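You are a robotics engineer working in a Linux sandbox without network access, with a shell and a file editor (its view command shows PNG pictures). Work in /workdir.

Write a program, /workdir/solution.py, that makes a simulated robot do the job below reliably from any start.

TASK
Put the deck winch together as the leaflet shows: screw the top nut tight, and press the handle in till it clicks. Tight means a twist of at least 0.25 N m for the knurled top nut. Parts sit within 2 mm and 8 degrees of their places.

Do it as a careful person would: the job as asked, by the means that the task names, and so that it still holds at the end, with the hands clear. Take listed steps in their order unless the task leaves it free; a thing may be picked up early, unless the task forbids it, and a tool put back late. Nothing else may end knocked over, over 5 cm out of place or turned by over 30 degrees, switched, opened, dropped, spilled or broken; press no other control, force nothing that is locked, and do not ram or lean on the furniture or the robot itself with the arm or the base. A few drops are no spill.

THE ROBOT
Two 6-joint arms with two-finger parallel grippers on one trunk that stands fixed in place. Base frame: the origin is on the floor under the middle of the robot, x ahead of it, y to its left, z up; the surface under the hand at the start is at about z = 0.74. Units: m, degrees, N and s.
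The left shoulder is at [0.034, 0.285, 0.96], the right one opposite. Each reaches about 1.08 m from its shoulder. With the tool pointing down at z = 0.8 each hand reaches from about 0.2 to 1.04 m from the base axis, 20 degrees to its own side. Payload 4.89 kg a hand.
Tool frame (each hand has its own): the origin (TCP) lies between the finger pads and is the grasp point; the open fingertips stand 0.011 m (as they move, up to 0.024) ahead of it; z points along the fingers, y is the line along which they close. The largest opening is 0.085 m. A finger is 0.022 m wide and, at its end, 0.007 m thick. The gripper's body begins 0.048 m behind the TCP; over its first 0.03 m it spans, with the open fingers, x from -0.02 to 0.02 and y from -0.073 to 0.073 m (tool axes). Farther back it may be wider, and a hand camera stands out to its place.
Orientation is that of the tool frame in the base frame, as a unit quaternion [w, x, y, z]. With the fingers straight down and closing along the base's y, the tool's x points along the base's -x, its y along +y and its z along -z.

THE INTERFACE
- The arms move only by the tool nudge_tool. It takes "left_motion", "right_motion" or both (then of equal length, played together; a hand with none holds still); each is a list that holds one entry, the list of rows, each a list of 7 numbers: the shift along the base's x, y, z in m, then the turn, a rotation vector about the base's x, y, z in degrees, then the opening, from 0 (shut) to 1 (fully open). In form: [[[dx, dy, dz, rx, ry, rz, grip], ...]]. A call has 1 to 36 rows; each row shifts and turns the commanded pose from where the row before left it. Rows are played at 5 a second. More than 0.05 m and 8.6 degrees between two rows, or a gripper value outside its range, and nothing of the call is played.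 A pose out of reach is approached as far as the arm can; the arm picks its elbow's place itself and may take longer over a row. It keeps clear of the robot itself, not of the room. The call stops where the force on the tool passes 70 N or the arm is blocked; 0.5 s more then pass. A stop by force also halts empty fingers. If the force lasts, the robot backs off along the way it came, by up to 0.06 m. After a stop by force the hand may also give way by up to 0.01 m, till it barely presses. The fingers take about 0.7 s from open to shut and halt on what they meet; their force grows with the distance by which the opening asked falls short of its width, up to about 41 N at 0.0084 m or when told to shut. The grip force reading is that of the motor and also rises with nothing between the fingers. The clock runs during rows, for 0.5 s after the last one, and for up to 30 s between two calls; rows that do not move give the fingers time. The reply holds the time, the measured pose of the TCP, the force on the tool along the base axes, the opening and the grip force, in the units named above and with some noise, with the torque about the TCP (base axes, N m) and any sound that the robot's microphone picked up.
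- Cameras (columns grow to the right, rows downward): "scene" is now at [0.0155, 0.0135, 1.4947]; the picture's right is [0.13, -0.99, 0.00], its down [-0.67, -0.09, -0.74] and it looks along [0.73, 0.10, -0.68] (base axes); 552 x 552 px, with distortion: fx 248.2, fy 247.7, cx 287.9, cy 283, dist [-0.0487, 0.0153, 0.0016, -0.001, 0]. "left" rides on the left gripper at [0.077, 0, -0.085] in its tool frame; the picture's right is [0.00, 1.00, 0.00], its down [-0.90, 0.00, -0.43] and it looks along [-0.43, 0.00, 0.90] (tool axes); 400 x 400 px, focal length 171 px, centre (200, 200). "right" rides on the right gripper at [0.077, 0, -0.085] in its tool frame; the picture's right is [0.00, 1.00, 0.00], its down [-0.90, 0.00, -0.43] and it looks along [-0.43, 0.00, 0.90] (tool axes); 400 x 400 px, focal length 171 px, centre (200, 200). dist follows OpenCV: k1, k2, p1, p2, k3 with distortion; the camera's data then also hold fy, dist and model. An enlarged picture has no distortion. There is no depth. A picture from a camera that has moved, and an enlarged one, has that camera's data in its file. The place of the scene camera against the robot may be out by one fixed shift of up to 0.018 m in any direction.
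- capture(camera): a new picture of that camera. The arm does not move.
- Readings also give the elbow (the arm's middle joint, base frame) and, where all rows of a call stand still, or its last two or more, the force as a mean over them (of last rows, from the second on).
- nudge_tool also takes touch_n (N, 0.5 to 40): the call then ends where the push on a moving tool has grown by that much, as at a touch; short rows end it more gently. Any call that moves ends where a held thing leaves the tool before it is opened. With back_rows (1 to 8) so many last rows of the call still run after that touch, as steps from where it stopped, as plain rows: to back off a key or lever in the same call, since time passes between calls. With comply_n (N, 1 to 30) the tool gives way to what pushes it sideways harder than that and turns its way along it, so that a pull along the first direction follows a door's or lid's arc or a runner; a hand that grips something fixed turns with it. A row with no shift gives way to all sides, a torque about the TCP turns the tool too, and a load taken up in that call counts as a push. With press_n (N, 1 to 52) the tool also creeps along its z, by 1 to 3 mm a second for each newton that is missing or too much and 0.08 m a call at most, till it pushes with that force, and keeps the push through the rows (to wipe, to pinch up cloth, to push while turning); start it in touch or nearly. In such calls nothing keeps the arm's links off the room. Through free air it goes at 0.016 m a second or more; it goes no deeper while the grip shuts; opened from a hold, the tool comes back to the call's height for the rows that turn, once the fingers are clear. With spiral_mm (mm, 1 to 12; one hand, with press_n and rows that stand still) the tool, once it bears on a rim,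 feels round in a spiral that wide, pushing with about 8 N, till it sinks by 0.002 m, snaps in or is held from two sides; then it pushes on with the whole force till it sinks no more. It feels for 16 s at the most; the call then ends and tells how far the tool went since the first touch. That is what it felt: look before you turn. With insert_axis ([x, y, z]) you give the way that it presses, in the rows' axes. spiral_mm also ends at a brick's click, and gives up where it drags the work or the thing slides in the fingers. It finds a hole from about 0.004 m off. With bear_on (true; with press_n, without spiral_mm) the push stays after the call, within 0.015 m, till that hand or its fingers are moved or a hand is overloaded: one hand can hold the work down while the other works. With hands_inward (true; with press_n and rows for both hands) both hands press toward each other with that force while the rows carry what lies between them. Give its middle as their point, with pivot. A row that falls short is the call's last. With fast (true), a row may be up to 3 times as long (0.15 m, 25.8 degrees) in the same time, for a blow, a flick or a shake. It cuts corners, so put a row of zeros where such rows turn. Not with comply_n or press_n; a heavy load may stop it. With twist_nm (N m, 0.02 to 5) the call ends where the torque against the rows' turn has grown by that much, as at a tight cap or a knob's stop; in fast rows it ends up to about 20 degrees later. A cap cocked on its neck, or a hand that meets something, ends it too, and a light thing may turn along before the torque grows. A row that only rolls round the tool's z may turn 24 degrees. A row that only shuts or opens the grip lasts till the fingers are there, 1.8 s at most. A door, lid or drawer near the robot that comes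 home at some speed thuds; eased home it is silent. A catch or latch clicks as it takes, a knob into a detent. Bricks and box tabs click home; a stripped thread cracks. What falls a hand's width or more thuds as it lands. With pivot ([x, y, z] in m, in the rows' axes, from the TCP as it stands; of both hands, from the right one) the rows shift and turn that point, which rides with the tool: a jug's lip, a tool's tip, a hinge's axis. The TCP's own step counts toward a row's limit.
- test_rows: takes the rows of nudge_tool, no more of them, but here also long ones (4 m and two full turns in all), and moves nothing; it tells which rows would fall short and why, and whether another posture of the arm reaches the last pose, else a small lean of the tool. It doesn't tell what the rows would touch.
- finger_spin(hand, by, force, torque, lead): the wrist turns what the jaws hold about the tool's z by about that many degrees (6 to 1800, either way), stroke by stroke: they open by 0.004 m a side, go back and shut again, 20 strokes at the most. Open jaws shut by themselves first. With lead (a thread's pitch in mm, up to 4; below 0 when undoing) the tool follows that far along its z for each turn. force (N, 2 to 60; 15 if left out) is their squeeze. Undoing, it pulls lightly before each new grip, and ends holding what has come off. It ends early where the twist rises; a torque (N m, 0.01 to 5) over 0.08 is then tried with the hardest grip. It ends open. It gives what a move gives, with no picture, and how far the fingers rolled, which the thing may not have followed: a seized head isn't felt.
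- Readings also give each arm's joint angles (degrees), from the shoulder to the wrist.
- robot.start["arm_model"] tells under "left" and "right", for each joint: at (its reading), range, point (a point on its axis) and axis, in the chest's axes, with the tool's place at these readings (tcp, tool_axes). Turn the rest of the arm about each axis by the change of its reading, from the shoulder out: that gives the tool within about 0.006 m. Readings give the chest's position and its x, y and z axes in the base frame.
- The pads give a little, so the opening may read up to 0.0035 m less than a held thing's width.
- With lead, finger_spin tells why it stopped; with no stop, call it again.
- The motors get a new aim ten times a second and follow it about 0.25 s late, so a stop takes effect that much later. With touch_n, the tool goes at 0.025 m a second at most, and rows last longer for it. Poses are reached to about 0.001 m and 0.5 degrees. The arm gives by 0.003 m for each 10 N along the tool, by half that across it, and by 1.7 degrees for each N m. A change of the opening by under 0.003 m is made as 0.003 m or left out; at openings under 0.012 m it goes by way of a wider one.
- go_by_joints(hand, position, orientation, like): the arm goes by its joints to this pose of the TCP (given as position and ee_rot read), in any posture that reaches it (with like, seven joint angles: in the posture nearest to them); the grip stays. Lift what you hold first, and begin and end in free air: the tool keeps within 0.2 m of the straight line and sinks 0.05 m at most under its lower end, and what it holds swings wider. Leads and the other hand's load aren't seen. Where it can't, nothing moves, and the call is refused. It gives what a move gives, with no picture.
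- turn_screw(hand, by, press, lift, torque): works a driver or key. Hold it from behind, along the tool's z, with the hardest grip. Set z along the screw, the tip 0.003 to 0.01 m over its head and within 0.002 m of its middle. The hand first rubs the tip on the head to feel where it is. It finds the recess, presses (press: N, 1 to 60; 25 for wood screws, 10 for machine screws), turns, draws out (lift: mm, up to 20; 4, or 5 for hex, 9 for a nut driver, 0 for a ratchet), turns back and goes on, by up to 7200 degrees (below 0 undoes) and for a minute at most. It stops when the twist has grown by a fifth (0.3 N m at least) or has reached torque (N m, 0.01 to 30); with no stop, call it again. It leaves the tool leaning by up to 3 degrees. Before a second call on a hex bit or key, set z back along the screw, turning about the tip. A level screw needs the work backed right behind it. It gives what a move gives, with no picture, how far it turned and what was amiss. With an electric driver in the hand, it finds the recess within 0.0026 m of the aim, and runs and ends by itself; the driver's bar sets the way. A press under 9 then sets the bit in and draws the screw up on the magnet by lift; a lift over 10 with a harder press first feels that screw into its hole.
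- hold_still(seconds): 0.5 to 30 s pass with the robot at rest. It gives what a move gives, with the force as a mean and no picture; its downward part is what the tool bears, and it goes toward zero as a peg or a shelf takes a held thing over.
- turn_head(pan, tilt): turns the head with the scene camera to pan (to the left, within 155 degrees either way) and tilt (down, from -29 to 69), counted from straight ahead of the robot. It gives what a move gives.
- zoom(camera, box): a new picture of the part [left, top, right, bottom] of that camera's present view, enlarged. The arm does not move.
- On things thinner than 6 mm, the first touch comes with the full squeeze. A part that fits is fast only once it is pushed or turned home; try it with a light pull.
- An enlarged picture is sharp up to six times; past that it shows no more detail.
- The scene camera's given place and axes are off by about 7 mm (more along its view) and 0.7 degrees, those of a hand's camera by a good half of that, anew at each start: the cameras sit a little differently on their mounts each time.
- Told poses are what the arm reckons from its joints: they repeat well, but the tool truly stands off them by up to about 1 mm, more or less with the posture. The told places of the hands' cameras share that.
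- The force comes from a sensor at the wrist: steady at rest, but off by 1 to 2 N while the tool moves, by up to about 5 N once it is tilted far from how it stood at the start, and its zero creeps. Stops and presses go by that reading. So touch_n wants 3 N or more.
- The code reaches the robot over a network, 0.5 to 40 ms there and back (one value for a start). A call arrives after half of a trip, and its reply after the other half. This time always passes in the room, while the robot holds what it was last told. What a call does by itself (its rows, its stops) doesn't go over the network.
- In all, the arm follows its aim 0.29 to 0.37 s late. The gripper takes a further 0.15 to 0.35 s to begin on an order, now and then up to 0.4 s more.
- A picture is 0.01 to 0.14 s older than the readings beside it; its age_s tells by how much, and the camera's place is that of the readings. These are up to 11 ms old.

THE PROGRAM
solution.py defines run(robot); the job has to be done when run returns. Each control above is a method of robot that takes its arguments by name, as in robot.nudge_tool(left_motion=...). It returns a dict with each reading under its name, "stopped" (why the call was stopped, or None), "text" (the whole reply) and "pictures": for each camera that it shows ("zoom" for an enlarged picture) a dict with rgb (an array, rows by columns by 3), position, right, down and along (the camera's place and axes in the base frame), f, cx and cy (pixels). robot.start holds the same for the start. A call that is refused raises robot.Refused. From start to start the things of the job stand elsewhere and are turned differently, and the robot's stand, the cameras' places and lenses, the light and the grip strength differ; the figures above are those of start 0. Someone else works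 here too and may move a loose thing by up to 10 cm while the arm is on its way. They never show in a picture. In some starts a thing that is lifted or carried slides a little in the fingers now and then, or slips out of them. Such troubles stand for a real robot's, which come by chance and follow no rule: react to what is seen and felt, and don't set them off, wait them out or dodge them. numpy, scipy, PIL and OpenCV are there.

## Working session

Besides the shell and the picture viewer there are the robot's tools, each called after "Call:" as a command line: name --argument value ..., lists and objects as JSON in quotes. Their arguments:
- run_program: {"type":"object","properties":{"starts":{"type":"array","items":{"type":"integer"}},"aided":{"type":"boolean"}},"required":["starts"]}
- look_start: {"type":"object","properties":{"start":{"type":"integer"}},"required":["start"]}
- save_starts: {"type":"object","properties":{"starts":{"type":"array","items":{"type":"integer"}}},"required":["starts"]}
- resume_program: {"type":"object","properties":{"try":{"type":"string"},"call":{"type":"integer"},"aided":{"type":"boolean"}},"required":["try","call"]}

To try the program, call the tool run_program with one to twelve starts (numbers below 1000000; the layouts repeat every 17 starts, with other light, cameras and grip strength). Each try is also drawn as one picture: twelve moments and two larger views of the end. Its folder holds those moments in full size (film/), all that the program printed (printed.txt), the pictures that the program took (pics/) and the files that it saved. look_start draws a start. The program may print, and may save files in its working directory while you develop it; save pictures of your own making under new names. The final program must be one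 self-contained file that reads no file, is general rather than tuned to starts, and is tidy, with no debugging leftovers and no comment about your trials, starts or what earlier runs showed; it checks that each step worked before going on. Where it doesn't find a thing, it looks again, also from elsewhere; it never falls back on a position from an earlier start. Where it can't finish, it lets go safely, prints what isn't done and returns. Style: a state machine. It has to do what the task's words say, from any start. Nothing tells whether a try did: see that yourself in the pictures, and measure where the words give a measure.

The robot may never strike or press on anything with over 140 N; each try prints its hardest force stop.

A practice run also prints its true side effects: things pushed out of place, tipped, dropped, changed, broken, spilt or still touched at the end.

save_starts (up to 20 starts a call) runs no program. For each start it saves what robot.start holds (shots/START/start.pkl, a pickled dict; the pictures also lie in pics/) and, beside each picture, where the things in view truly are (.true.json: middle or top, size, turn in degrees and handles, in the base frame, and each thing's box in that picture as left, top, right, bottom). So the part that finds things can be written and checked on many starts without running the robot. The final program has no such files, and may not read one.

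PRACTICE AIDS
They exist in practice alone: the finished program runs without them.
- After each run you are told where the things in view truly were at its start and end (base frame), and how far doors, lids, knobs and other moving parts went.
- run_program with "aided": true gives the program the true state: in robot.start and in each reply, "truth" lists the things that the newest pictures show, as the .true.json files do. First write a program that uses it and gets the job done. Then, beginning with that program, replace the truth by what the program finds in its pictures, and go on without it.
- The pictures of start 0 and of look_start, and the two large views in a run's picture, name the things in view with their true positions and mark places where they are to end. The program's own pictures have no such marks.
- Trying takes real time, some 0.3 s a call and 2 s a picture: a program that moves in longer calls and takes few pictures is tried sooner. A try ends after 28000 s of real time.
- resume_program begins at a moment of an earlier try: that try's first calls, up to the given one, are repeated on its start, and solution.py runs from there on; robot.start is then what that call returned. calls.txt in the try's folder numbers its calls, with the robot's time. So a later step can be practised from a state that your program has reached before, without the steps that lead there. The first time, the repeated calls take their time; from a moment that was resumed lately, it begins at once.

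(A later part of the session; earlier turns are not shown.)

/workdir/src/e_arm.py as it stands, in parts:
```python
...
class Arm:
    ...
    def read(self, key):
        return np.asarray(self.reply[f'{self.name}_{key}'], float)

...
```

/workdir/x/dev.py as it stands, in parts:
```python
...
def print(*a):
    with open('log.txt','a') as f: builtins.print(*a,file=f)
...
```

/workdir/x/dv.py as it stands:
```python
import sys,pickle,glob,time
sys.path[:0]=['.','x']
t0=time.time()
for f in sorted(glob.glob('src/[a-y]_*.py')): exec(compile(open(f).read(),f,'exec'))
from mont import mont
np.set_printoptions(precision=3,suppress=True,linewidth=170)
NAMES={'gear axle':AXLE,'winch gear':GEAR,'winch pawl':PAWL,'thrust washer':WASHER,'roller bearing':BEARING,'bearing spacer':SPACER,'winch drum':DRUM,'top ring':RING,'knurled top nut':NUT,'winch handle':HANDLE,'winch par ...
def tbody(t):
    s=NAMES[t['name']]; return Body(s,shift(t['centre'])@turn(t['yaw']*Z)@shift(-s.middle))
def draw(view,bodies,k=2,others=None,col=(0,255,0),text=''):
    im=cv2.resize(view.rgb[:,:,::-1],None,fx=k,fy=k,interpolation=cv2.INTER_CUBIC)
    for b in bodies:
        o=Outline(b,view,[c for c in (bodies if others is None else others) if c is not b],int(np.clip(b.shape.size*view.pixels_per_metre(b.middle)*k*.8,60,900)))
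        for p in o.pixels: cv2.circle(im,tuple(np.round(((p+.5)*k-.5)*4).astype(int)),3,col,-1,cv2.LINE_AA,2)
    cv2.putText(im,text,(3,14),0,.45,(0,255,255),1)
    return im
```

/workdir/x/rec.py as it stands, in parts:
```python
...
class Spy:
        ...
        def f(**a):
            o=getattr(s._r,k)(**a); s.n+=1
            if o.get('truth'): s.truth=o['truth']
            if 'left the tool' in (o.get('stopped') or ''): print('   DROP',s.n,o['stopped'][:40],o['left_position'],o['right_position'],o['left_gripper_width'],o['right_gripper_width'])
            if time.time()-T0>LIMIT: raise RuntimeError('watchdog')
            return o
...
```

```bash
cd /workdir && cat src/h_job.py
```

```text
# ---------------------------------------------------------------- the state machine

HEAD_SIGHTS = [(0, 43), (12, 48), (-12, 38)]
CALIBRATION_SIGHTS = [(0, 0), (60, 30), (0, 62), (-50, 15), (-95, 45), (-160, 15)]
PROBES = [(0, 0), (1.3, 0), (-1.3, 0), (0, 1.3), (0, -1.3), (1.6, 1.6), (-1.6, -1.6), (1.6, -1.6), (-1.6, 1.6)]
DOWN = [0, 0, -1]
NUT_TORQUE = 0.42
PATIENCE = 16
MOST_TURNS = 400


class Assembly:
    """The job as a state machine: each state is a method that returns the next state, or None at the end.

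    Once:            find_base > calibrate > search
    For each part:   locate > approach > grasp > carry (> gauge) > insert > inspect > next_step
    For the nut:     insert > screw_nut > inspect
    For the handle:  insert > locate (> swing_handle) > press_handle > locate > next_step
    To change holds: carry > set_down > locate
    In trouble:      make_room > approach, or recover (> put_aside)
    At the end:      finish
    """

    def __init__(self, robot):
        self.robot, self.bench = robot, Bench(robot)
        self.steps = list(STEPS)
        self.setbacks = 0
        self.last_place = self.part = self.transfer = None
        self.gauged = self.fastened = False

    @property
    def arm(self):
        return self.transfer.arm

    @property
    def shape(self):
        return self.steps[0].shape

    @property
    def seat(self):
        return self.steps[0].goal(self.bench.base)

    def run(self):
        state, turns = self.find_base, 0
        while state:
            turns += 1
            try:
                state = state() if turns <= MOST_TURNS else self.finish()
            except (Trouble, self.robot.Refused, ValueError) as trouble:
                state = self.setback(trouble, self.recover)
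        if self.steps:
            print('Not done:', ', '.join(step.shape.name for step in self.steps))
        else:
            print('The winch is together, its nut is tight and its handle has clicked in.')

    def try_again(self, state):
        """Goes on with a state, unless the present step has taken too many goes."""
        self.setbacks += 1
        return state if self.setbacks < PATIENCE else self.finish

    def setback(self, reason, remedy):
        print(f'Setback: {reason}.')
        return self.try_again(remedy)

    # ---- getting to know the bench

    def find_base(self):
        """Takes the arms out of the head's view and looks for the base."""
        for arm in self.bench.arms:
            self.bench.park(arm)
        for pan, tilt in HEAD_SIGHTS:
            if self.bench.overview(pan, tilt):
                break
        return self.calibrate if self.bench.base else self.setback('the winch base is not in sight', self.find_base)

    def calibrate(self):
        """Sights the base's screws from many sides with both hands, and then measures the furniture."""
        sightings = [sighting for arm in self.bench.arms for yaw, tilt in CALIBRATION_SIGHTS
                     for sighting in self.bench.sight_screws(arm, yaw + 20 * self.setbacks, tilt)]
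        if not self.bench.calibrate(sightings):
            return self.setback('the base was not seen well enough', self.find_base)
        self.bench.survey()
        return self.search

    def search(self):
        """Looks for every part that is still to be fitted and whose place is not known."""
        wanted, place = [step.shape for step in self.steps], self.last_place
        last_over_its_seat = place is not None and length((place - self.seat.body.middle)[:2]) < 0.03
        if last_over_its_seat and self.shape in self.bench.missing(wanted):
            self.bench.trace(self.seat)
        if self.bench.missing(wanted):
            self.bench.search(wanted, place)
        if self.bench.lying(self.shape):
            return self.locate
        self.bench.mirages.clear()
        self.setbacks += 3
        return self.setback(f'no {self.shape.name} is in sight', self.search)

    # ---- fetching a part

    def locate(self):
        """Measures the wanted part from close by, and decides what it needs next."""
        if not self.bench.lying(self.shape):
            return self.search
        guess = self.bench.lying(self.shape)[0]
        self.last_place = guess.middle
        self.part = self.bench.study(guess)
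        if not self.part:
            return self.setback(f'the {self.shape.name} is not where it was seen', self.search)
        if self.shape is HANDLE and length(self.part.frame[:3, 3] - self.seat.body.frame[:3, 3]) < 0.011:
            if apart(self.part, self.seat.body)[1] > 7:
                return self.swing_handle
            return self.next_step if self.fastened else self.press_handle
        if (self.fastened or self.shape is not NUT) and close_to(self.part, self.seat.body, 1.8 * MM, 6):
            return self.next_step
        if cover(self.bench, self.part):
            return self.make_room
        self.transfer = plan(self.bench, self.part, self.seat)
        return self.approach if self.transfer else self.make_room

    def make_room(self):
        """Where a part has no way to its seat, moves a thing that is in its way, or gets the part into the open."""
        bench = self.bench
        for guess, planners in remedies(bench, self.part, self.seat):
            body = guess in bench.loose and (guess if guess is self.part else bench.study(guess))
            for planner in planners:
                if transfer := body and planner(bench, body):
                    self.part, self.transfer = body, transfer
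                    return self.approach
        bench.forget_around(self.part.middle)
        return self.setback(f'no hand gets at the {self.shape.name}', self.search)

    def approach(self):
        """Brings the open hand over the part, and looks whether that is still in its place."""
        arm, part, pick = self.arm, self.part, self.transfer.pick
        arm.tried += [solve(stance.tool, arm.side) for stance in (pick, self.transfer.put)]
        arm.set_opening(pick.opening)
        self.bench.go(arm, shift(2 * HOVER * Z) @ pick.tool)
        view, others = arm.photograph(part.middle, part.shape.size + 0.02, colour_weight=0.3), self.bench.bodies(part)
        if Outline(part, view, others).share > 0.4:
            seen = refine(part, [view], freedom((5, 5, 0), (0, 0, 0), view.frame), others)
            if seen.score < LIKELY or not close_to(seen, part, 2.5 * MM, 5):
                return self.setback(f'the {part.shape.name} has moved', self.locate)
        return self.grasp

    def grasp(self):
        """Closes the fingers on the part, checks the width between them, and lifts it."""
        arm, part, grasp = self.arm, self.part, self.transfer.grasp
        tool = self.transfer.pick.tool
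        if arm.glide(tool, 0.004, touch_n=6) and arm.tool[2, 3] > tool[2, 3] + 2 * MM:
            raise Trouble(f'the fingers met something on the way to the {part.shape.name}')
        if part.shape is PAWL and angle(part.axis, Z) > 80 and abs(part.axis @ tool[:3, 1]) < 0.5:
            arm.glide(shift(-3 * MM * Z) @ tool, MM / 2, touch_n=3)  # its thin tip lies flat on the bench
        arm.set_opening(grasp.width - grasp.give - 0.012)
        if not -4 * MM - grasp.give < arm.width - grasp.width < 2 * MM or arm.width < 3 * MM:
            arm.set_opening(self.transfer.pick.opening)
            if part.score < (LIKELY + SURE) / 2:
                self.bench.dismiss(part)
            raise Trouble(f'the fingers did not close on the {part.shape.name}')
        load = Body(part.shape, inverse(arm.tool) @ tool @ inverse(grasp.frame))
        arm.load = load.moved(shift((within(grasp.frame, part.shape.middle) - load.middle) * Y))
        self.bench.loose.remove(part)
        self.transfer.put.tool = self.transfer.put.tool @ inverse(arm.load.frame @ grasp.frame)
        self.gauged = False
        if under_way(part, self.transfer.goal):
            upright = righting(part.axis, part.middle) @ arm.tool
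            self.transfer.put.tool = shift(self.seat.body.middle - part.middle) @ upright
            return self.insert
        arm.rise(2 * HOVER)
        return self.carry

    def carry(self):
        """Brings the part over its goal, and there checks how it sits in the fingers."""
        arm, goal = self.arm, self.transfer.goal
        self.bench.go(arm, shift((goal.entry + HOVER) * Z) @ self.transfer.put.tool)
        if not goal.entry:
            return self.set_down
        trusted = self.gauged or arm.load.shape is not HANDLE and self.bench.load_unmoved(arm)
        return self.insert if trusted else self.gauge

    def gauge(self):
        """Measures a part that may have slid in the fingers, and suits the hand's pose to it."""
        arm, self.gauged = self.arm, True
        if arm.load.shape is not HANDLE:
            self.bench.go(arm, shift(free_spot(self.bench, arm.held) + 0.08 * Z - arm.held.middle) @ arm.tool)
        load = self.bench.gauge_load(arm)
        if load.score < POSSIBLE:
            raise Trouble(f'the {load.shape.name} does not show well in the hand')
        slid, arm.load = load.shape is not HANDLE and not close_to(load, arm.load, 5 * MM, 8), load
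        grasp = Grasp(inverse(load.frame), self.transfer.grasp.width)
        put = put_stance(arm, self.bench.clutter(arm), self.transfer.goal, grasp)
        if slid or not put:
            raise Trouble(f'the {load.shape.name} has slid too far in the fingers')
        self.transfer.put = put
        return self.carry

    # ---- putting it in place

    def height(self):
        """How far the held part is above its goal."""
        return self.arm.tool[2, 3] - self.transfer.put.tool[2, 3]

    def lower(self, height, step):
        """Goes straight down till the part is at a height over its goal; tells whether it touched before."""
        drop = height - self.height()
        return drop < -MM / 2 and self.arm.glide(shift(drop * Z) @ self.arm.true(self.arm.aim), step, touch_n=4)

    def let_go(self):
        """Opens the hand, notes the part where it was left, and draws the hand up."""
        arm, goal = self.arm, self.transfer.goal
        self.part, arm.load = goal.body.moved(shift(max(self.height(), 0) * Z)), None
        self.bench.loose.insert(0, self.part)
        arm.set_opening(self.transfer.put.opening)
        arm.rise(goal.entry + HOVER - self.height())

    def set_down(self):
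        """Lowers the part onto the bench, to be taken anew from there."""
        if not self.arm.glide(shift(6 * MM * Z) @ self.transfer.put.tool, 0.004, touch_n=4):
            self.lower(-6 * MM, MM)
        self.let_go()
        return self.try_again(self.locate)

    def sink(self):
        """Goes on down till the part touches, slowly at the mouth of its seat and at the end."""
        for height, step in (self.transfer.goal.entry - 3 * MM, MM), (6 * MM, 3 * MM), (-3 * MM, MM):
            if self.lower(height, step):
                break

    def feel_round(self, attempt):
        """Seeks the way in. The handle, which a steady push would tip in the fingers, is lifted and moved a little."""
        if self.shape is HANDLE:
            aside = np.array(PROBES[attempt]) * MM
            self.arm.glide(shift(np.r_[aside, self.height() + 3 * MM]) @ self.transfer.put.tool)
        else:
            self.arm.play([STILL] * 4, press_n=9, spiral_mm=2 + attempt, insert_axis=DOWN)

    def insert(self):
        """Lowers the part into its seat by touch, and feels round for the way in where it catches."""
        arm, entry = self.arm, self.transfer.goal.entry
        deep_enough = 8.5 * MM if self.shape in (NUT, HANDLE) else 4 * MM
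        if not arm.glide(shift(min(entry + 3 * MM, self.height()) * Z) @ self.transfer.put.tool, 0.004, touch_n=4):
            self.sink()
        for attempt in range(len(PROBES) if self.shape is HANDLE else 3):
            if self.height() > deep_enough:
                self.feel_round(attempt)
                self.sink()
        if self.height() > deep_enough:
            arm.rise(entry + HOVER - self.height())
            return self.setback(f'the {self.shape.name} does not go in', self.put_aside if self.gauged else self.gauge)
        if self.shape is NUT:
            return self.screw_nut
        self.let_go()
        return self.locate if self.shape is HANDLE else self.inspect

    def sits(self):
        """Whether the hand's camera shows the part in its seat."""
        seat, others = self.seat.body, self.bench.bodies(self.part)
        view = self.arm.photograph(seat.middle, seat.shape.size + 0.03, colour_weight=0.4)
        turns = [Body(seat.shape, seat.frame @ turn(yaw * Z)) for yaw in ((0, 10, 20) if seat.shape is GEAR else [0])]
        seen = best_of(refine(guess, [view], freedom((0, 0, 20), (5, 5, 20)), others) for guess in turns)
        return seen.score > LIKELY and close_to(seen, seat, 1.8 * MM, 6)

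    def inspect(self):
        """Looks whether the part sits; in doubt it is measured from two sides, and put right if need be."""
        return self.next_step if self.sits() else self.try_again(self.locate)

    def screw_nut(self):
        """Spins the nut down till it is tight. One that is down and spins on freely is on the wrong way up."""
        arm = self.arm
        arm.play([STILL] * 4, press_n=5)
        arm.load = None
        for _ in range(3):
            if arm.order(self.robot.finger_spin, hand=arm.name, by=720, force=20, torque=NUT_TORQUE, lead=2)['stopped']:
                break
        self.fastened = 'torque asked' in (arm.reply['stopped'] or '')
        spins_freely = not arm.reply['stopped'] and self.height() < 3 * MM
        self.transfer.put.opening = arm.width
        self.let_go()
        if spins_freely:
            self.bench.loose[0] = self.part.turned_over()
        return self.inspect if self.fastened else self.setback('the nut did not come tight', self.locate)

    def swing_handle(self):
        """Turns the handle, which stands loose in its socket, to point as the leaflet shows."""
        part = self.part
        arm, arc = plan_swing(self.bench, part, self.seat.body)
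        arm.set_opening(0.046)
        self.bench.go(arm, shift(2 * HOVER * Z) @ arc[0])
        arm.glide(arc[0], 0.004, touch_n=6)
        arm.set_opening(0.02)
        arm.follow(arc[1:], twist_nm=1)
        arm.set_opening(0.046)
        self.bench.loose[self.bench.loose.index(part)] = part.moved(arm.tool @ inverse(arc[0]))
        arm.rise(2 * HOVER)
        return self.try_again(self.locate)

    def press_handle(self):
        """Presses on the hub with shut fingers till the handle clicks in."""
        arm, tool = plan_press(self.bench, self.part)
        self.transfer = Transfer(arm)
        arm.set_opening(0)
        self.bench.go(arm, shift(HOVER * Z) @ tool)
        arm.glide(shift(-0.01 * Z) @ tool, 0.002, touch_n=4)
        for force in 20, 35, 45, 52, 52:
            arm.play([STILL] * 8, press_n=force)
            self.fastened = any(sound in arm.reply['text'] for sound in ('snap', 'click'))
            if self.fastened:
                break
        arm.rise(HOVER + 0.01)
        return self.locate if self.fastened else self.setback('the handle did not click in', self.locate)

    def next_step(self):
        """Books the part as fitted and turns to the next one."""
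        print(f'The {self.shape.name} is in place.')
        self.bench.loose.remove(self.part)
        self.bench.fitted.append(self.seat.body)
        self.steps.pop(0)
        self.setbacks, self.fastened = 0, False
        for arm in self.bench.arms:
            arm.tried.clear()
        return self.locate if self.steps else self.finish

    # ---- when something goes wrong, and at the end

    def recover(self):
        """Frees the hands: a part still held is put down, one that is gone is looked for."""
        for arm in self.bench.arms:
            if arm.load and arm.width > arm.opening + 4 * MM:
                return self.put_aside
            if arm.load:
                self.last_place, arm.load = arm.held.middle, None
            if arm.width > arm.opening + 2 * MM:
                arm.set_opening(arm.width + 0.008)
            if arm.tool[2, 3] < TABLE + 0.06:
                arm.rise(2 * HOVER)
        if self.bench.doubt:
            return self.find_base
        return self.search if len(self.bench.loose) < len(self.steps) else self.locate

    def put_aside(self):
        """Carries the held part to a free spot, to be taken anew from there."""
        arm, clutter = self.arm, self.bench.clutter(self.arm)
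        held, spot = Grasp(inverse(arm.load.frame), arm.width), free_spot(self.bench, arm.held)
        goals = [] if arm.load.shape is HANDLE else standing(arm.held, spot)
        for choice in goals, as_it_lies(self.part, spot), as_it_lies(arm.held, spot):
            options = [(put, goal) for goal in choice if (put := put_stance(arm, clutter, goal, held))]
            if options:
                put, goal = min(options, key=lambda option: option[0].cost)
                self.transfer = Transfer(arm, held, goal, put=put)
                self.bench.go(arm, shift(HOVER * Z) @ put.tool)
                return self.set_down
        raise Trouble(f'there is no way to put the {arm.load.shape.name} down')

    def finish(self):
        """Lets go of whatever is still held, on a support, and takes the hands clear."""
        for arm in self.bench.arms:
            try:
                if arm.load:
                    arm.glide(shift((TABLE - arm.held.bottom) * Z) @ arm.tool, 0.003, touch_n=4)
                    arm.load = None
                    arm.set_opening(arm.width + 0.008)
                    arm.rise(2 * HOVER)
                self.bench.park(arm)
            except (Trouble, self.robot.Refused) as trouble:
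                print(f'The {arm.name} arm stays where it is: {trouble}.')


def run(robot):
    Assembly(robot).run()
```

```bash
cd /workdir && cat runs/033_start55/printed.txt | cut -c1-200 | head -120; cat x/lv.py; cat x/sh.py; cat x/at.py
```

```text
left 10
exec(open('/workdir/x/dv.py').read())
import re
SH={s.name:s for s in list(NAMES.values())+[BASE]}
def lview(l):
    rgb=l['rgb'] if l['rgb'].ndim==3 else cv2.imdecode(l['rgb'],1)
    v=View(rgb,l['f'],l['c'],l['frame'],l['screens']); v.bench_tint=l['tint']; return v,[Body(SH[n],f,s) for n,f,s in l['bodies']]
if __name__=='__main__':
    L=pickle.load(open(f'runs/{sys.argv[1]}/log.pkl','rb'))
    I=[i for i,l in enumerate(L) if re.search(sys.argv[2],l['tag'])]
    if len(sys.argv)>5: I=[i for i in I if int(sys.argv[5])<=i<int(sys.argv[6])]
    ims=[]
    for i in I:
        v,B=lview(L[i]); k=int(sys.argv[4])/v.width
        ims.append(draw(v,B[:1],k,others=B,text=f"{i} {L[i]['tag']} "+(f"{B[0].score:.2f}" if B else '')))
    mont(ims,'v/a.png',int(sys.argv[3]))
# python x/sh.py cols size run:call:count ...
exec(open('x/lv.py').read().split("if __name__")[0])
ims=[]
for a in sys.argv[3:]:
    r,c,n=a.split(':'); L=pickle.load(open(f'runs/{r}/log.pkl','rb'))
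    I=[i for i,l in enumerate(L) if (m:=re.search(r'#(\d+)',l['tag'])) and int(m[1])>=int(c)][:int(n)]
    for i in I:
        v,B=lview(L[i]); ims.append(draw(v,B[:1],int(sys.argv[2])/v.width,others=B,text=f"{r[-3:]} {i} {L[i]['tag']} "+(f"{B[0].score:.2f}" if B else '')))
mont(ims,'v/a.png',int(sys.argv[1]))
# at.py run x y z span [n] : crops of logged pictures round a point
exec(open('x/lv.py').read().split("if __name__")[0])
L=pickle.load(open('runs/'+sys.argv[1]+'/log.pkl','rb')); P=np.array([float(a) for a in sys.argv[2:5]]); span=float(sys.argv[5]); ims=[]
for i,l in enumerate(L):
    v,B=lview(l); p=v.project(P)[0]
    if v.visible(P[None])[0] and v.holds(p,15):
        h=span/2*v.pixels_per_metre(P); k=150/h
        im=cv2.warpAffine(v.rgb[:,:,::-1].copy(),np.float32([[k,0,150-k*p[0]],[0,k,150-k*p[1]]]),(300,300),flags=cv2.INTER_CUBIC)
        cv2.putText(im,f"{i} {l['tag']}",(3,14),0,.45,(0,255,255),1); ims.append(im)
print(len(ims)); mont(ims[:int(sys.argv[6]) if len(sys.argv)>6 else 20],'v/a.png',5)
```

```bash
cd /workdir && cat src/c_vision.py
```

```text
# ---------------------------------------------------------------- pictures

# Colours as soft ranges of (lightness, warmth, greenness), each counted from the bench top's.
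ANY, NEUTRAL = (-9, -8, 8, 9), (-0.11, -0.06, 0.03, 0.08)
COLOURS = {'dark': ((-9, -8, -0.3, 0), (-0.2, -0.1, 0.45, 0.6), NEUTRAL),
           'black': ((-9, -8, -0.45, -0.2), (0, 0.1, 0.33, 0.45), NEUTRAL),
           'steel': ((-0.65, -0.4, 8, 9), (0.06, 0.13, 0.32, 0.45), NEUTRAL),
           'white': ((-0.15, 0.1, 8, 9), (0.13, 0.2, 0.42, 0.5), NEUTRAL),
           'paper': ((-0.9, -0.55, 8, 9), (0.13, 0.2, 0.42, 0.5), NEUTRAL),
           'wood': (ANY, (0.4, 0.48, 0.7, 0.8), (-0.06, -0.02, 0.05, 0.09)),
           'brown': (ANY, (0.5, 0.68, 1.05, 1.2), (-0.12, -0.07, 0.02, 0.05)),
           'brass': (ANY, (0.7, 0.85, 8, 9), (0, 0.03, 0.11, 0.15)),
           'gold': (ANY, (0.45, 0.7, 8, 9), (0.06, 0.11, 8, 9)),
           'red': (ANY, (0.45, 0.7, 8, 9), (-9, -8, -0.17, -0.1))}
CHANNELS = np.float32([[1 / 3, 1 / 3, 1 / 3], [1, 0, -1], [-0.5, 1, -0.5]])


def sample(image, pixels):
    pixels = np.asarray(pixels, np.float32)
    return cv2.remap(image, pixels[..., 0], pixels[..., 1], cv2.INTER_LINEAR)


def spread_out(weights, count):
    """Indices of about so many items, evenly spaced by weight."""
    total = np.cumsum(weights)
    return np.searchsorted(total, (np.arange(count) + 0.5) / count * total[-1]) if len(total) else np.zeros(0, int)


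class View:
    """A picture, the pose of the camera that took it, and the boxes that screen parts of it."""

    def __init__(self, rgb, focal, centre, frame, screens=()):
        self.rgb, self.focal, self.centre, self.frame = rgb, focal, np.array(centre, float), frame
        self.screens = screens
        self.width = len(rgb)
        self.bench_tint, self.colour_weight, self.height_doubt = np.zeros(3, np.float32), 0.8, 0
        self._colours, self._depths = {}, {}

    @property
    def eye(self):
        return self.frame[:3, 3]

    def project(self, points):
        """The pixels and the depths of some points."""
        local = within(self.frame, points)
        depth = np.maximum(local[..., 2], MM)
        return self.focal * local[..., :2] / depth[..., None] + self.centre, depth

    def ray(self, pixels):
        slopes = (np.asarray(pixels) - self.centre) / self.focal
        return np.concatenate([slopes, np.ones_like(slopes[..., :1])], -1) @ self.frame[:3, :3].T

    def at_height(self, pixels, height):
        ray = self.ray(pixels)
        return self.eye + ray * (height - self.eye[2]) / ray[..., 2:]

    def pixels_per_metre(self, point):
        return self.focal / self.project(point)[1]

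    def holds(self, pixels, border=2):
        return ((pixels > border) & (pixels < self.width - 1 - border)).all(-1)

    def shrunk(self, body, pixels):
        """The picture made so small that a body spans about so many pixels."""
        width = 20 * round(self.width * pixels / (body.shape.size * self.pixels_per_metre(body.middle)) / 20)
        return resized(self, width) if 30 < width < 0.8 * self.width else self

    @cached_property
    def tint(self):
        """Each pixel's lightness, warmth and greenness."""
        return cv2.GaussianBlur(np.log(self.rgb.astype(np.float32) + 20) @ CHANNELS.T, (0, 0), 0.9)

    def balance(self, known=None):
        """Takes the bench top's tint, which is the commonest bluish one, as the zero of all colours."""
        tints = self.tint[::4, ::4].reshape(-1, 3)
        if known is None:
            warmth = np.sort(tints[:, 1])[:len(tints) // 2]
            window = len(warmth) // 3
            commonest = warmth[np.argmin(warmth[window:] - warmth[:-window]) + window // 2]
            known = np.median(tints[abs(tints[:, 1] - commonest) < 0.03], 0)
        self.bench_tint = known
        return known

    def colour(self, name):
        """How well each pixel agrees with a named colour, from 0 to 1."""
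        if name not in self._colours:
            relative = (self.tint - self.bench_tint).transpose(2, 0, 1)
            self._colours[name] = np.prod([np.minimum(ramp(channel, a, b), ramp(channel, d, c))
                                           for channel, (a, b, c, d) in zip(relative, COLOURS[name])], 0)
        return self._colours[name]

    @cached_property
    def gradients(self):
        """Each pixel's edge energy, and the same resolved along twice the edge's angle."""
        weighted = self.tint * np.float32([1, 1.6, 1.6])
        right, down = (cv2.Sobel(weighted, -1, *order, scale=1 / 8) for order in ((1, 0), (0, 1)))
        return np.stack([right ** 2 + down ** 2, right ** 2 - down ** 2, 2 * right * down], 2).sum(3)

    @cached_property
    def faint(self):
        """The energy below which an edge counts for little."""
        return 0.018 ** 2 + 6 * float(np.percentile(self.gradients[::3, ::3, 0], 30))

    @cached_property
    def grain(self):
        """The run of the edges, much the same for strong edges as for middling ones."""
        return self.gradients[..., 1:] / (self.gradients[..., :1] + self.faint)

    @cached_property
    def soft_grain(self):
        return cv2.GaussianBlur(self.grain, (0, 0), 1.2)

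    def depth_map(self, body):
        """Coarse depths of a body's near side: the map, its corner and the size of a cell."""
        pixels, depth = self.project(body.points)
        cell = max(1.0, 1.5 * body.shape.spacing * self.focal / max(depth.min(), 0.05))
        pixels = np.clip(pixels, -2 * cell, self.width + 2 * cell)
        corner = pixels.min(0) - 2 * cell
        cells = ((pixels - corner) / cell).astype(int)
        depths = np.full(cells.max(0) + 3, 9, np.float32)
        np.minimum.at(depths.reshape(-1), cells[:, 0] * depths.shape[1] + cells[:, 1], depth.astype(np.float32))
        return cv2.dilate(depths, cv2.getStructuringElement(cv2.MORPH_CROSS, (3, 3))), corner, cell

    def behind(self, points, frame, low, high):
        """Which points are hidden by a box, given by its low and its high corner in a frame."""
        eye = within(frame, self.eye)
        bounds = (np.array([low, high])[:, None] - eye) / (within(frame, points) - eye + 1e-9)
        return bounds.min(0).max(1) < np.minimum(bounds.max(0).min(1), 1)

    def visible(self, points, own=None, others=()):
        """Which points are in the picture and hidden by neither a body nor the hand."""
        pixels, depth = self.project(points)
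        seen = self.holds(pixels)
        for body in others:
            if body not in self._depths:
                in_view = self.holds(self.project(body.points[::9])[0]).any()
                self._depths[body] = self.depth_map(body) if in_view else None
        maps = [(self._depths[body], body) for body in others if self._depths[body]]
        for (depths, corner, cell), body in maps + ([(self.depth_map(own), own)] if own else []):
            cells = np.clip(((pixels - corner) / cell).astype(int), 0, np.array(depths.shape) - 1)
            seen &= depth < depths[cells[:, 0], cells[:, 1]] + 2 * body.shape.spacing
        for screen in self.screens:
            seen &= ~self.behind(points, *screen)
        return seen


@lru_cache(maxsize=12)
def resized(view, width):
    scale = width / view.width
    small = View(cv2.resize(view.rgb, (width, width), interpolation=cv2.INTER_AREA), view.focal * scale,
                 (view.centre + 0.5) * scale - 0.5, view.frame, view.screens)
    small.bench_tint, small.colour_weight = view.bench_tint, view.colour_weight
    return small


class Outline:
    """What a body would show in a view: points on its edges and on its faces."""

    def __init__(self, body, view, others=(), count=160):
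        shape, eye = body.shape, within(body.frame, view.eye)
        one, other = (((eye - shape.edge_points) * side).sum(1) > 0 for side in shape.edge_sides)
        edges = np.flatnonzero((one != other) | (one & shape.sharp))
        shown = length(np.cross(shape.edge_steps[edges], unit(eye - shape.edge_points[edges])))
        edges = edges[spread_out(shown, count)]
        sights = unit(eye - shape.points)
        facing = (sights * shape.normals).sum(1)
        reflected_rise = 2 * facing * body.skyward - sights @ body.frame[2, :3]
        mirrors_sky = ramp(body.skyward, -0.02, 0.6) * ramp(reflected_rise, -0.7, -0.2)
        true_to_colour = np.where(shape.colours == 'steel', mirrors_sky + 1e-3, 1)
        faces = spread_out(np.maximum(facing, 0) * true_to_colour, count // 2)

        points = carry(body.frame, np.r_[shape.edge_points[edges], shape.points[faces]])
        seen = view.visible(points, body, others)
        edges, faces = edges[seen[:len(edges)]], faces[seen[len(edges):]]
        self.view, self.share = view, seen[-(count // 2):].mean()
        self.points, face_points = np.split(points[seen], [len(edges)])
        self.pixels, self.face_pixels = view.project(self.points)[0], view.project(face_points)[0]
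        self.face_colours = shape.colours[faces]
        along = unit(view.project(self.points + shape.edge_steps[edges] @ body.frame[:3, :3].T)[0] - self.pixels)
        self.normals = along[:, ::-1] * [1, -1]
        self.doubled = np.c_[self.normals[:, 0] ** 2 - self.normals[:, 1] ** 2, 2 * self.normals.prod(1)]

    @property
    def usable(self):
        return len(self.points) >= 8 and len(self.face_pixels) >= 4

    def agreement(self, shifts=np.zeros((1, 2)), soft=False):
        """How well the edges and the colours match the picture, for each shift in pixels."""
        if not self.usable:
            return np.zeros((2, len(shifts)))
        grain = sample(self.view.soft_grain if soft else self.view.grain, self.pixels[:, None] + shifts)
        colours = [sample(self.view.colour(name), self.face_pixels[self.face_colours == name][:, None] + shifts)
                   for name in set(self.face_colours)]
        return np.array([(grain * self.doubled[:, None]).sum(2).mean(0), np.concatenate(colours).mean(0)])

    def score(self, shifts=np.zeros((1, 2)), soft=False):
        edges, colours = self.agreement(shifts, soft)
        return (edges + 0.15) * (1 - self.view.colour_weight * (1 - colours)) * ramp(self.share, 0, 0.4)

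    def matches(self, reach):
        """For each edge point, the nearest good edge of the picture within so many pixels, and a weight."""
        steps = np.arange(-np.ceil(reach) - 1, np.ceil(reach) + 2)
        lines = self.pixels[:, None] + steps[:, None] * self.normals[:, None]
        aside = self.normals[:, None, ::-1] * [1.5, -1.5]
        energy = np.mean([sample(self.view.gradients, lines + side * aside) for side in (-1, 0, 1)], 0)
        aligned = (energy[..., 1:] * self.doubled[:, None]).sum(2)
        height = np.sqrt(np.maximum(energy[..., 0] + aligned, 0))
        before, here, after = height[:, :-2], height[:, 1:-1], height[:, 2:]
        quality = np.maximum(aligned / (energy[..., 0] + 2 * self.view.faint), 0)[:, 1:-1]
        quality *= (here >= before) & (here > after)
        best = np.arange(len(lines)), (quality * np.exp(-(steps[1:-1] / reach) ** 2)).argmax(1)
        summits = (after - before) / np.maximum(2 * (2 * here - before - after), 1e-9)
        offsets = steps[1:-1][best[1]] + summits[best].clip(-1, 1)
        return self.pixels + offsets[:, None] * self.normals, quality[best]


def rate(body, views, others=()):
    """The body with its score over the views that show it."""
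    outlines = [Outline(body, view, others) for view in views]
    scores, weights = zip(*[(outline.score()[0], outline.share + 0.15) for outline in outlines])
    return Body(body.shape, body.frame, float(np.average(scores, weights=weights)))


def freedom(shifts, turns, axes=np.eye(4)):
    """The ways in which a fit may move a body: so many mm along and degrees about three axes."""
    return np.kron(np.eye(2), axes[:3, :3]) * np.r_[np.array(shifts) * MM, np.radians(turns)]


ON_THE_LEVEL = freedom((20, 20, 0), (0, 0, 30))
ANY_WAY = freedom((20, 20, 10), (20, 20, 20))


def fit(body, views, ways, others=(), reaches=(5, 4, 3, 2, 2)):
    """Moves a body till its edges lie on those of the pictures."""
    pivot, start, amounts = body.middle, body, np.zeros(6)
    for reach in reaches:
        outlines = [outline for view in views if (outline := Outline(body, view, others, 240)).usable]
        found = [(outline, within(body.frame, outline.points), *outline.matches(reach)) for outline in outlines]
        for slack in reach, reach / 2, reach / 3:
            stiffness, pull = 8 * np.eye(6), -8 * amounts
            for outline, local, targets, weights in found:
                view, points = outline.view, carry(body.frame, local)
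                pixels, depth = view.project(points)
                gaps = ((targets - pixels) * outline.normals).sum(1)
                outward = ((pixels - view.centre) * outline.normals).sum(1)
                slopes = np.c_[view.focal * outline.normals, -outward] / depth[:, None] @ view.frame[:3, :3].T
                rows = np.c_[slopes, np.cross(points - body.middle, slopes)] @ ways
                weighted = rows.T * (weights / (1 + (gaps / slack) ** 2))
                stiffness += weighted @ rows
                pull += weighted @ gaps
            amounts = amounts + np.linalg.solve(stiffness, pull)
            motion = ways @ amounts
            body = start.moved(shift(motion[:3]) @ turn_about(pivot, np.degrees(motion[3:])))
    return rate(body, views, others)


def slide(body, view, reach, others=()):
    """The body at its best place within a level distance, keeping its attitude."""
    span = min(reach * view.pixels_per_metre(body.middle), 90)
    steps = np.arange(-np.ceil(span / 1.5), np.ceil(span / 1.5) + 1) * 1.5
    shifts = np.stack(np.meshgrid(steps, steps), -1).reshape(-1, 2)
    scores = Outline(body, view, others, 90).score(shifts, soft=True)
    place = view.at_height(view.project(body.middle)[0] + shifts[scores.argmax()], body.middle[2])
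    return Body(body.shape, shift(place - body.middle) @ body.frame, float(scores.max()))


def best_of(bodies, count=None):
    ranked = sorted(bodies, key=lambda body: -body.score)
    return ranked[:count] if count else ranked[0]
```

```bash
cd /workdir && ls runs/033_start55 runs/033_start55/* | head -40; python - <<'E'
exec(open('x/lv.py').read().split("if __name__")[0])
L=pickle.load(open('runs/033_start55/log.pkl','rb'))
for i,l in enumerate(L[:75]):
    print(i,l['tag'],l.get('wanted'),[(n,round(s,2),(f[:3,3]*1000).round().tolist()) for n,f,s in l['bodies']][:4])
E
```

```text
runs/033_start55/calls.txt
runs/033_start55/film.png
runs/033_start55/log.pkl
runs/033_start55/log.txt
runs/033_start55/printed.txt
runs/033_start55/snap.pkl
runs/033_start55/solution.py

runs/033_start55:
calls.txt
film
film.png
log.pkl
log.txt
pics
printed.txt
snap.pkl
solution.py

runs/033_start55/film:
00_0s.png
01_55s.png
02_102s.png
03_181s.png
04_300s.png
05_471s.png
06_665s.png
07_960s.png
08_1255s.png
09_1570s.png
10_1878s.png
11_2239s.png

runs/033_start55/pics:
000_left.json
000_left.png
000_right.json
000_right.png
000_scene.json
000_scene.png
0 calibrate#7 None []
1 calibrate#9 None []
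2 calibrate#11 None []
3 calibrate#13 None []
4 calibrate#15 None []
5 calibrate#17 None []
6 calibrate#20 None []
7 calibrate#22 None []
8 calibrate#24 None []
9 calibrate#26 None []
10 calibrate#28 None []
11 calibrate#30 None []
12 survey None [('parts board', 0.81, [860.0, 215.0, 740.0])]
13 survey None [('leaflet', 0.86, [1075.0, -258.0, 740.0])]
14 survey None [('leaflet', 0.84, [1042.0, 362.0, 740.0])]
15 search#39 None []
16 search#41 None []
17 search#43 None []
18 search#45 None []
19 search#47 None []
20 search#49 None []
21 search#52 None []
22 search#54 None []
23 search#56 None []
24 search#58 None []
25 search#60 None []
26 search#62 None []
27 search#64 drum ['drum'] [('drum', 0.76, [808.0, -220.0, 740.0])]
28 search#66 handle ['handle'] [('handle', 0.83, [925.0, -235.0, 746.0])]
29 search#68 bearing spacer ['bearing spacer'] [('bearing spacer', 1.1, [805.0, -332.0, 740.0])]
30 search#70 gear ['gear', 'gear', 'top nut'] [('top nut', 0.78, [809.0, 77.0, 755.0])]
31 search#72 gear ['gear', 'gear'] [('gear', 1.09, [682.0, 134.0, 740.0])]
32 search#74 gear ['gear'] [('gear', 1.08, [624.0, 248.0, 740.0])]
33 search#77 roller bearing ['roller bearing', 'roller bearing', 'top ring'] [('top ring', 1.04, [905.0, 175.0, 761.0])]
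34 search#79 roller bearing ['roller bearing', 'roller bearing'] [('roller bearing', 0.75, [1037.0, 32.0, 740.0])]
35 search#81 roller bearing ['roller bearing'] [('roller bearing', 0.9, [748.0, -84.0, 740.0])]
36 search#83 thrust washer ['thrust washer'] [('thrust washer', 1.1, [908.0, 267.0, 766.0])]
37 search#85 gear axle ['gear axle', 'gear axle', 'pawl', 'pawl'] [('gear axle', 1.02, [881.0, 324.0, 740.0])]
38 search#87 gear axle ['gear axle', 'pawl', 'pawl'] [('gear axle', 0.94, [610.0, 187.0, 740.0])]
39 search#90 pawl ['pawl', 'pawl'] [('pawl', 1.02, [654.0, -233.0, 740.0])]
40 search#93 pawl ['pawl'] []
41 search#96 pawl ['pawl'] []
42 search#98 pawl ['pawl'] [('pawl', 0.58, [1013.0, 227.0, 742.0])]
43 search#101 pawl ['pawl'] [('pawl', 0.57, [967.0, 486.0, 742.0])]
44 search#103 pawl ['pawl'] [('pawl', 0.52, [978.0, 480.0, 792.0])]
45 search#105 pawl ['pawl'] [('pawl', 0.52, [978.0, 480.0, 792.0])]
46 locate#107 None [('gear axle', 0.89, [610.0, 187.0, 740.0])]
47 locate#109 None [('gear axle', 0.89, [610.0, 187.0, 740.0])]
48 approach#112 None []
49 carry#117 None [('gear axle', 0.79, [841.0, 33.0, 799.0])]
50 inspect#123 None [('gear axle', 0.87, [841.0, 32.0, 764.0])]
51 locate#125 None [('gear axle', 0.99, [881.0, 325.0, 740.0])]
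52 locate#127 None [('gear axle', 0.99, [881.0, 325.0, 740.0])]
53 approach#130 None []
54 carry#135 None [('gear axle', 0.81, [840.0, -32.0, 798.0])]
55 inspect#142 None [('gear axle', 1.01, [840.0, -32.0, 764.0])]
56 locate#144 None [('gear', 0.92, [623.0, 248.0, 740.0])]
57 locate#146 None [('gear', 0.92, [623.0, 248.0, 740.0])]
58 approach#149 None []
59 search#155 None []
60 search#157 gear ['gear'] [('gear', 1.05, [796.0, 136.0, 752.0])]
61 locate#159 None [('gear', 1.0, [796.0, 136.0, 752.0])]
62 locate#161 None [('gear', 1.0, [796.0, 136.0, 752.0])]
63 approach#164 None []
64 carry#169 None [('gear', 0.86, [840.0, 33.0, 816.0])]
65 inspect#176 None [('gear', 0.84, [841.0, 32.0, 774.0])]
66 locate#178 None [('gear', 0.96, [681.0, 133.0, 740.0])]
67 locate#180 None [('gear', 0.96, [681.0, 133.0, 740.0])]
68 approach#184 None []
69 search#190 None []
70 search#192 gear ['gear'] [('gear', 1.08, [739.0, 64.0, 740.0])]
71 locate#194 None [('gear', 1.0, [739.0, 64.0, 740.0])]
72 locate#196 None [('gear', 1.0, [739.0, 64.0, 740.0])]
73 approach#199 None []
74 carry#204 None [('gear', 0.87, [840.0, -32.0, 817.0])]
```

```bash
cd /workdir && cat runs/033_start55/log.txt | cut -c1-160 | sed -n 1,140p; python x/at.py 033_start55 0.653 0.022 0.742 0.08 10
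```

```text
[0 t0 r0 c1] find_base gear axle
   overview ['base 0.61 [829.6   4.5 806.8] yaw 0 tilt 0', 'parts board 0.88 [851.9 218.3 753. ] yaw -89 tilt 0', 'leaflet 0.76 [1068.9 -252.   872.5] yaw -91 t
[5 t7 r12 c3] calibrate gear axle
   cal True 41 [840.4   0.2 740. ] 0.08 [-2.56 -0.75  3.09  0.65] [ 0.36 -0.83  4.96  0.65]
   survey ['0.86', '0.30', '0.84', '0.60']
[37 t87 r111 c8] search gear axle
   study pawl 0.52 [973.7 481.  802.3] yaw 163 tilt 0 err [320.7 459.   52.3] tt 0
   known parts board 0.81 [860.  215.4 753. ] yaw -90 tilt 0 
   known leaflet 0.86 [1074.7 -257.8  872.5] yaw -91 tilt 0 
   known leaflet 0.84 [1042.2  361.6  872.5] yaw 91 tilt 0 
   known handle rest 0.83 [ 925.7 -310.2  754. ] yaw -90 tilt 0 err [ 0.7 -0.2  0. ] tt 0
   known pawl 0.52 [973.7 481.  802.3] yaw 163 tilt 0 
   known pawl 1.02 [ 656.9 -230.2  750. ] yaw 40 tilt 0 err [-0.1 -0.2  0. ] tt 0
   known gear axle 0.94 [610.1 186.9 754. ] yaw -1 tilt 0 err [ 0.1 -0.1  0. ] tt 0
   known gear axle 1.02 [881.1 324.5 754. ] yaw 26 tilt 0 err [0.1 0.5 0. ] tt 0
   known thrust washer 1.10 [908.1 267.1 768.5] yaw 1 tilt 0 err [0.1 0.1 5.5] tt 0
   known roller bearing 0.90 [748.1 -84.1 751. ] yaw 0 tilt 0 err [ 0.1 -0.1  0. ] tt 0
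   known roller bearing 0.75 [1037.4   32.2  751. ] yaw 3 tilt 0 err [0.4 0.2 0. ] tt 0
   known top ring 1.04 [905.1 175.3 765. ] yaw 1 tilt 0 err [0.1 0.3 0. ] tt 0
   known gear 1.08 [623.6 248.2 747. ] yaw 20 tilt 0 err [0.6 0.2 0. ] tt 0
   known gear 1.09 [681.6 133.6 747. ] yaw -3 tilt 0 err [0.6 0.6 0. ] tt 0
   known top nut 0.78 [809.2  80.9 759.9] yaw -173 tilt 39 err [ 0.2 -0.1  2.9] tt 38
   known bearing spacer 1.10 [ 804.9 -331.6  746. ] yaw 4 tilt 0 err [ 0.9 -0.6  0. ] tt 0
   known handle 0.83 [ 925.5 -312.2  796.4] yaw -90 tilt 1 err [ 0.5 -0.2 -0.6] tt 0
   known drum 0.76 [ 808.2 -220.5  784. ] yaw 4 tilt 0 err [ 0.2 -0.5  0. ] tt 0
[105 t338 r537 c115] locate gear axle
   study gear axle 0.89 [609.5 187.2 754. ] yaw -49 tilt 0 err [-0.5  0.2  0. ] tt 0
[109 t354 r555 c117] approach gear axle
   plan left pick lean 0 put lean 0 w 10.0 cost 0.17 0.01 0.42 goal 0.0 
[112 t363 r564 c117] grasp gear axle
   113 touch_=6 [ 0.55 -0.37 -0.07 -0.18 -0.35 -0.21] F [0.8 0.9 0. ] M [-0.15  0.11  0.01] w 25.7 0.1 
[115 t370 r572 c117] carry gear axle
   load True 0.79 [-0.28  0.3  -0.21  0.27  0.35 -0.2 ] nominal err [ 0.3  0.6 -0.1] tt 0
[117 t376 r581 c118] insert gear axle
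   118 touch_=4 [-0.32  0.74 13.05 -0.08  0.18 -0.18] F [ 0.7  1.1 -0.2] M [-0.17  0.09 -0.01] w 10.1 41.0 
   119 touch_=4 [-0.23  0.64  6.35 -0.08  0.18 -0.18] F [ 0.9  0.7 -0.3] M [-0.12  0.13  0.  ] w 10.1 40.8 
   120 touch_=4 [-0.13  0.74 -0.05 -0.08  0.18 -0.18] F [0.8 0.9 0.1] M [-0.14  0.12  0.01] w 10.1 40.6 ['stopped in row 12 (left hand): TOUCH']
[122 t387 r595 c118] inspect gear axle
   sits True 0.87 [ 0.    0.    0.19  0.01 -2.35 -3.52] err [0.4 0.2 0. ] tt 0
The gear axle is in place.
[123 t387 r596 c118] locate gear axle
   study gear axle 0.99 [881.  324.5 754. ] yaw 164 tilt 0 err [-0.   0.5  0. ] tt 0
[127 t396 r608 c120] approach gear axle
   plan left pick lean 0 put lean 0 w 10.0 cost 0.47 0.01 0.46 goal 0.0 
[130 t405 r618 c120] grasp gear axle
   131 touch_=6 [ 0.38  0.07  0.32  0.18  0.12 -0.22] F [0.6 0.8 0.2] M [-0.14  0.09  0.01] w 25.7 0.1 
[133 t413 r627 c120] carry gear axle
   load True 0.81 [ 0.23  0.25  0.17  0.41  0.49 -0.05] nominal err [ 0.  -0.3 -0.6] tt 1
[135 t419 r638 c121] insert gear axle
   136 touch_=4 [-0.08  0.4  13.13  0.19 -0.26  0.27] F [ 0.9  1.  -0.6] M [-0.14  0.11  0.  ] w 10.1 41.2 
   137 touch_=4 [-0.39  0.21  6.73  0.19 -0.26  0.27] F [ 0.9  0.8 -0.2] M [-0.18  0.15  0.  ] w 10.1 41.0 
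   138 touch_=4 [-0.49  0.21  5.83  0.19 -0.26  0.27] F [ 1.   1.1 -0.1] M [-0.18  0.15  0.01] w 10.1 40.9 
   139 touch_=4 [-0.39  0.11  0.03  0.19 -0.26  0.27] F [0.9 1.  0.2] M [-0.13  0.13  0.  ] w 10.1 41.0 ['stopped in row 11 (left hand): TOUCH']
[141 t431 r654 c121] inspect gear axle
   sits True 1.01 [ 0.    0.   -0.01  1.04  0.07 -6.45] err [0.5 0.2 0. ] tt 0
The gear axle is in place.
[142 t431 r655 c121] locate gear
   study gear 0.92 [623.3 248.1 747. ] yaw 20 tilt 0 err [0.3 0.1 0. ] tt 0
[146 t443 r666 c122] approach gear
   plan left pick lean 0 put lean 0 w 28.2 cost 0.17 0.02 0.13 goal 0.0 
[149 t450 r672 c123] grasp gear
   150 touch_=6 [-0.28 -1.    0.14 -0.05 -0.01 -0.1 ] F [ 0.8  1.3 -0.1] M [-0.19  0.11  0.02] w 44.4 0.1 
[152 t458 r679 c123] carry gear
   CHAOS gear [818. 111. 799.]
Setback: the gear slipped out of the hand.
[153 t464 r684 c123] recover gear
[153 t464 r684 c123] search gear
   known gear 1.05 [796. 136. 759.] yaw 8 tilt 0 err [-0.  0.  0.] tt 0
[157 t471 r692 c124] locate gear
   study gear 1.00 [795.7 136.1 759. ] yaw 8 tilt 0 err [-0.3  0.1  0. ] tt 0
[161 t478 r700 c126] approach gear
   plan left pick lean 0 put lean 0 w 28.2 cost 0.17 0.31 0.13 goal 0.0 
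[164 t486 r706 c126] grasp gear
   165 touch_=6 [ 0.55  0.73  0.75 -0.15  0.35  0.37] F [ 1.3  1.4 -0.5] M [-0.21  0.16  0.  ] w 43.9 0.0 
[167 t494 r714 c126] carry gear
   load True 0.86 [-0.07 -0.24 -0.06  0.05 -1.26 -0.74] nominal err [0.3 0.8 0.3] tt 0
[169 t499 r721 c126] insert gear
   170 touch_=4 [-0.2  -0.34 21.12  0.43 -0.12 -0.34] F [ 0.6  1.1 -0.6] M [-0.18  0.09 -0.01] w 27.6 40.9 
   171 touch_=4 [-0.2  -0.24 14.62  0.43 -0.12 -0.34] F [ 0.9  1.4 -0.5] M [-0.21  0.12  0.  ] w 27.6 40.8 
   172 touch_=4 [-0.21 -0.04  5.62  0.43 -0.12 -0.34] F [ 0.9  1.2 -0.2] M [-0.18  0.12 -0.01] w 27.6 40.8 
   173 touch_=4 [-0.22 -0.13 -0.18  0.43 -0.12 -0.34] F [0.7 1.6 0.6] M [-0.24  0.12  0.01] w 27.6 41.1 ['stopped in row 10 (left hand): TOUCH']
[175 t511 r734 c126] inspect gear
   sits True 0.84 [-0.    0.   -0.22 -0.86 -2.48  1.8 ] err [0.4 0.2 0. ] tt 0
The gear is in place.
[176 t511 r735 c127] locate gear
   study gear 0.96 [681.4 133.4 747. ] yaw -3 tilt 0 err [0.4 0.4 0. ] tt 0
[180 t521 r744 c128] approach gear
   plan right pick lean 0 put lean 0 w 28.2 cost 0.17 0.02 0.13 goal 0.0 
[184 t536 r757 c128] grasp gear
   185 touch_=6 [-0.1   0.24  0.22 -0.03  0.15 -0.14] F [-0.2  0.   0.7] M [-0.01 -0.04  0.  ] w 44.4 0.0 
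[187 t544 r764 c128] carry gear
   CHAOS gear [714.  78. 880.]
Setback: the gear slipped out of the hand.
[188 t549 r769 c129] recover gear
[188 t549 r769 c129] search gear
   known gear 1.08 [738.7  63.6 747. ] yaw 18 tilt 0 err [-0.3 -0.4  0. ] tt 180
[192 t555 r776 c130] locate gear
   study gear 1.00 [738.8  63.7 747. ] yaw 18 tilt 0 err [-0.2 -0.3  0. ] tt 180
[196 t563 r784 c132] approach gear
   plan right pick lean 0 put lean 0 w 28.2 cost 0.17 0.05 0.19 goal 0.0 
[199 t572 r791 c132] grasp gear
   200 touch_=6 [ 0.15 -0.08  0.02 -0.07 -0.16  0.42] F [-0.3 -0.6  0.8] M [ 0.08 -0.05 -0.01] w 43.9 0.1 
[202 t580 r799 c132] carry gear
   load True 0.87 [-0.2   0.31 -0.17 -0.05 -0.53 -0.29] nominal err [ 0.1  0.1 -0.4] tt 180
[204 t588 r810 c133] insert gear
   205 touch_=4 [-0.19 -0.16 20.89 -0.06  0.09  0.03] F [-0.6 -0.1  0. ] M [ 0.01 -0.09  0.01] w 28.1 40.5 
   206 touch_=4 [ 0.01 -0.26 14.69 -0.06  0.09  0.03] F [ 0.1 -0.6  0.3] M [0.08 0.   0.  ] w 28.1 41.0 
   207 touch_=4 [-0.1  -0.06  5.99 -0.06  0.09  0.03] F [-0.1 -0.5  0.4] M [ 0.07 -0.02 -0.01] w 28.1 40.6 
   208 touch_=4 [ 0.3  -0.07 -0.11 -0.06  0.09  0.03] F [-0.1  0.   1.3] M [-0.02 -0.04  0.01] w 28.1 41.1 ['stopped in row 10 (right hand): TOUCH']
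[210 t600 r824 c133] inspect gear
   sits True 0.84 [0.   0.   0.01 0.59 0.48 0.4 ] err [0.5 0.2 0. ] tt 180
The gear is in place.
[211 t600 r825 c133] locate pawl
   study pawl 0.47 [1052.4  486.   751.3] yaw -153 tilt 30 err [399.4 464.    1.3] tt 0
[216 t629 r908 c184] make_room pawl
Setback: no hand gets at the pawl.
[216 t629 r910 c185] search pawl
   study pawl 0.51 [965.4 487.5 751.1] yaw -167 tilt 23 err [312.4 465.5   1.1] tt 0
   known pawl 0.51 [965.4 487.5 751.1] yaw -167 tilt 23 
[224 t679 r977 c207] locate pawl
   study None err [312.4 465.5   1.1] tt 0
Setback: the pawl is not where it was seen.
[228 t718 r1016 c215] search pawl
   study pawl 0.60 [1103.3  566.8  759.3] yaw 18 tilt 33 err [450.3 544.8   9.3] tt 0
   known pawl 0.60 [1103.3  566.8  759.3] yaw 18 tilt 33 
[249 t814 r1161 c276] locate pawl
   study pawl 0.61 [1101.1  566.6  760.4] yaw 20 tilt 41 err [448.1 544.6  10.4] tt 0
[253 t838 r1230 c318] make_room pawl
Setback: no hand gets at the pawl.
[253 t838 r1231 c319] search pawl
   study pawl 0.51 [1105.1  567.   748.6] yaw 11 tilt 5 err [452.1 545.   -1.4] tt 0
   known pawl 0.51 [1105.1  567.   748.6] yaw 11 tilt 5 
[261 t901 r1320 c360] locate pawl
   study pawl 0.55 [1102.7  567.   759.6] yaw 19 tilt 33 err [449.7 545.    9.6] tt 0
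[265 t928 r1387 c403] make_room pawl
Setback: no hand gets at the pawl.
[265 t928 r1388 c404] search pawl
   study None err [449.5 544.8   2. ] tt 0
   study pawl 0.56 [968.3 488.6 754.7] yaw -167 tilt 21 err [315.3 466.6   4.7] tt 0
   known pawl 0.56 [968.3 488.6 754.7] yaw -167 tilt 21 
12
```

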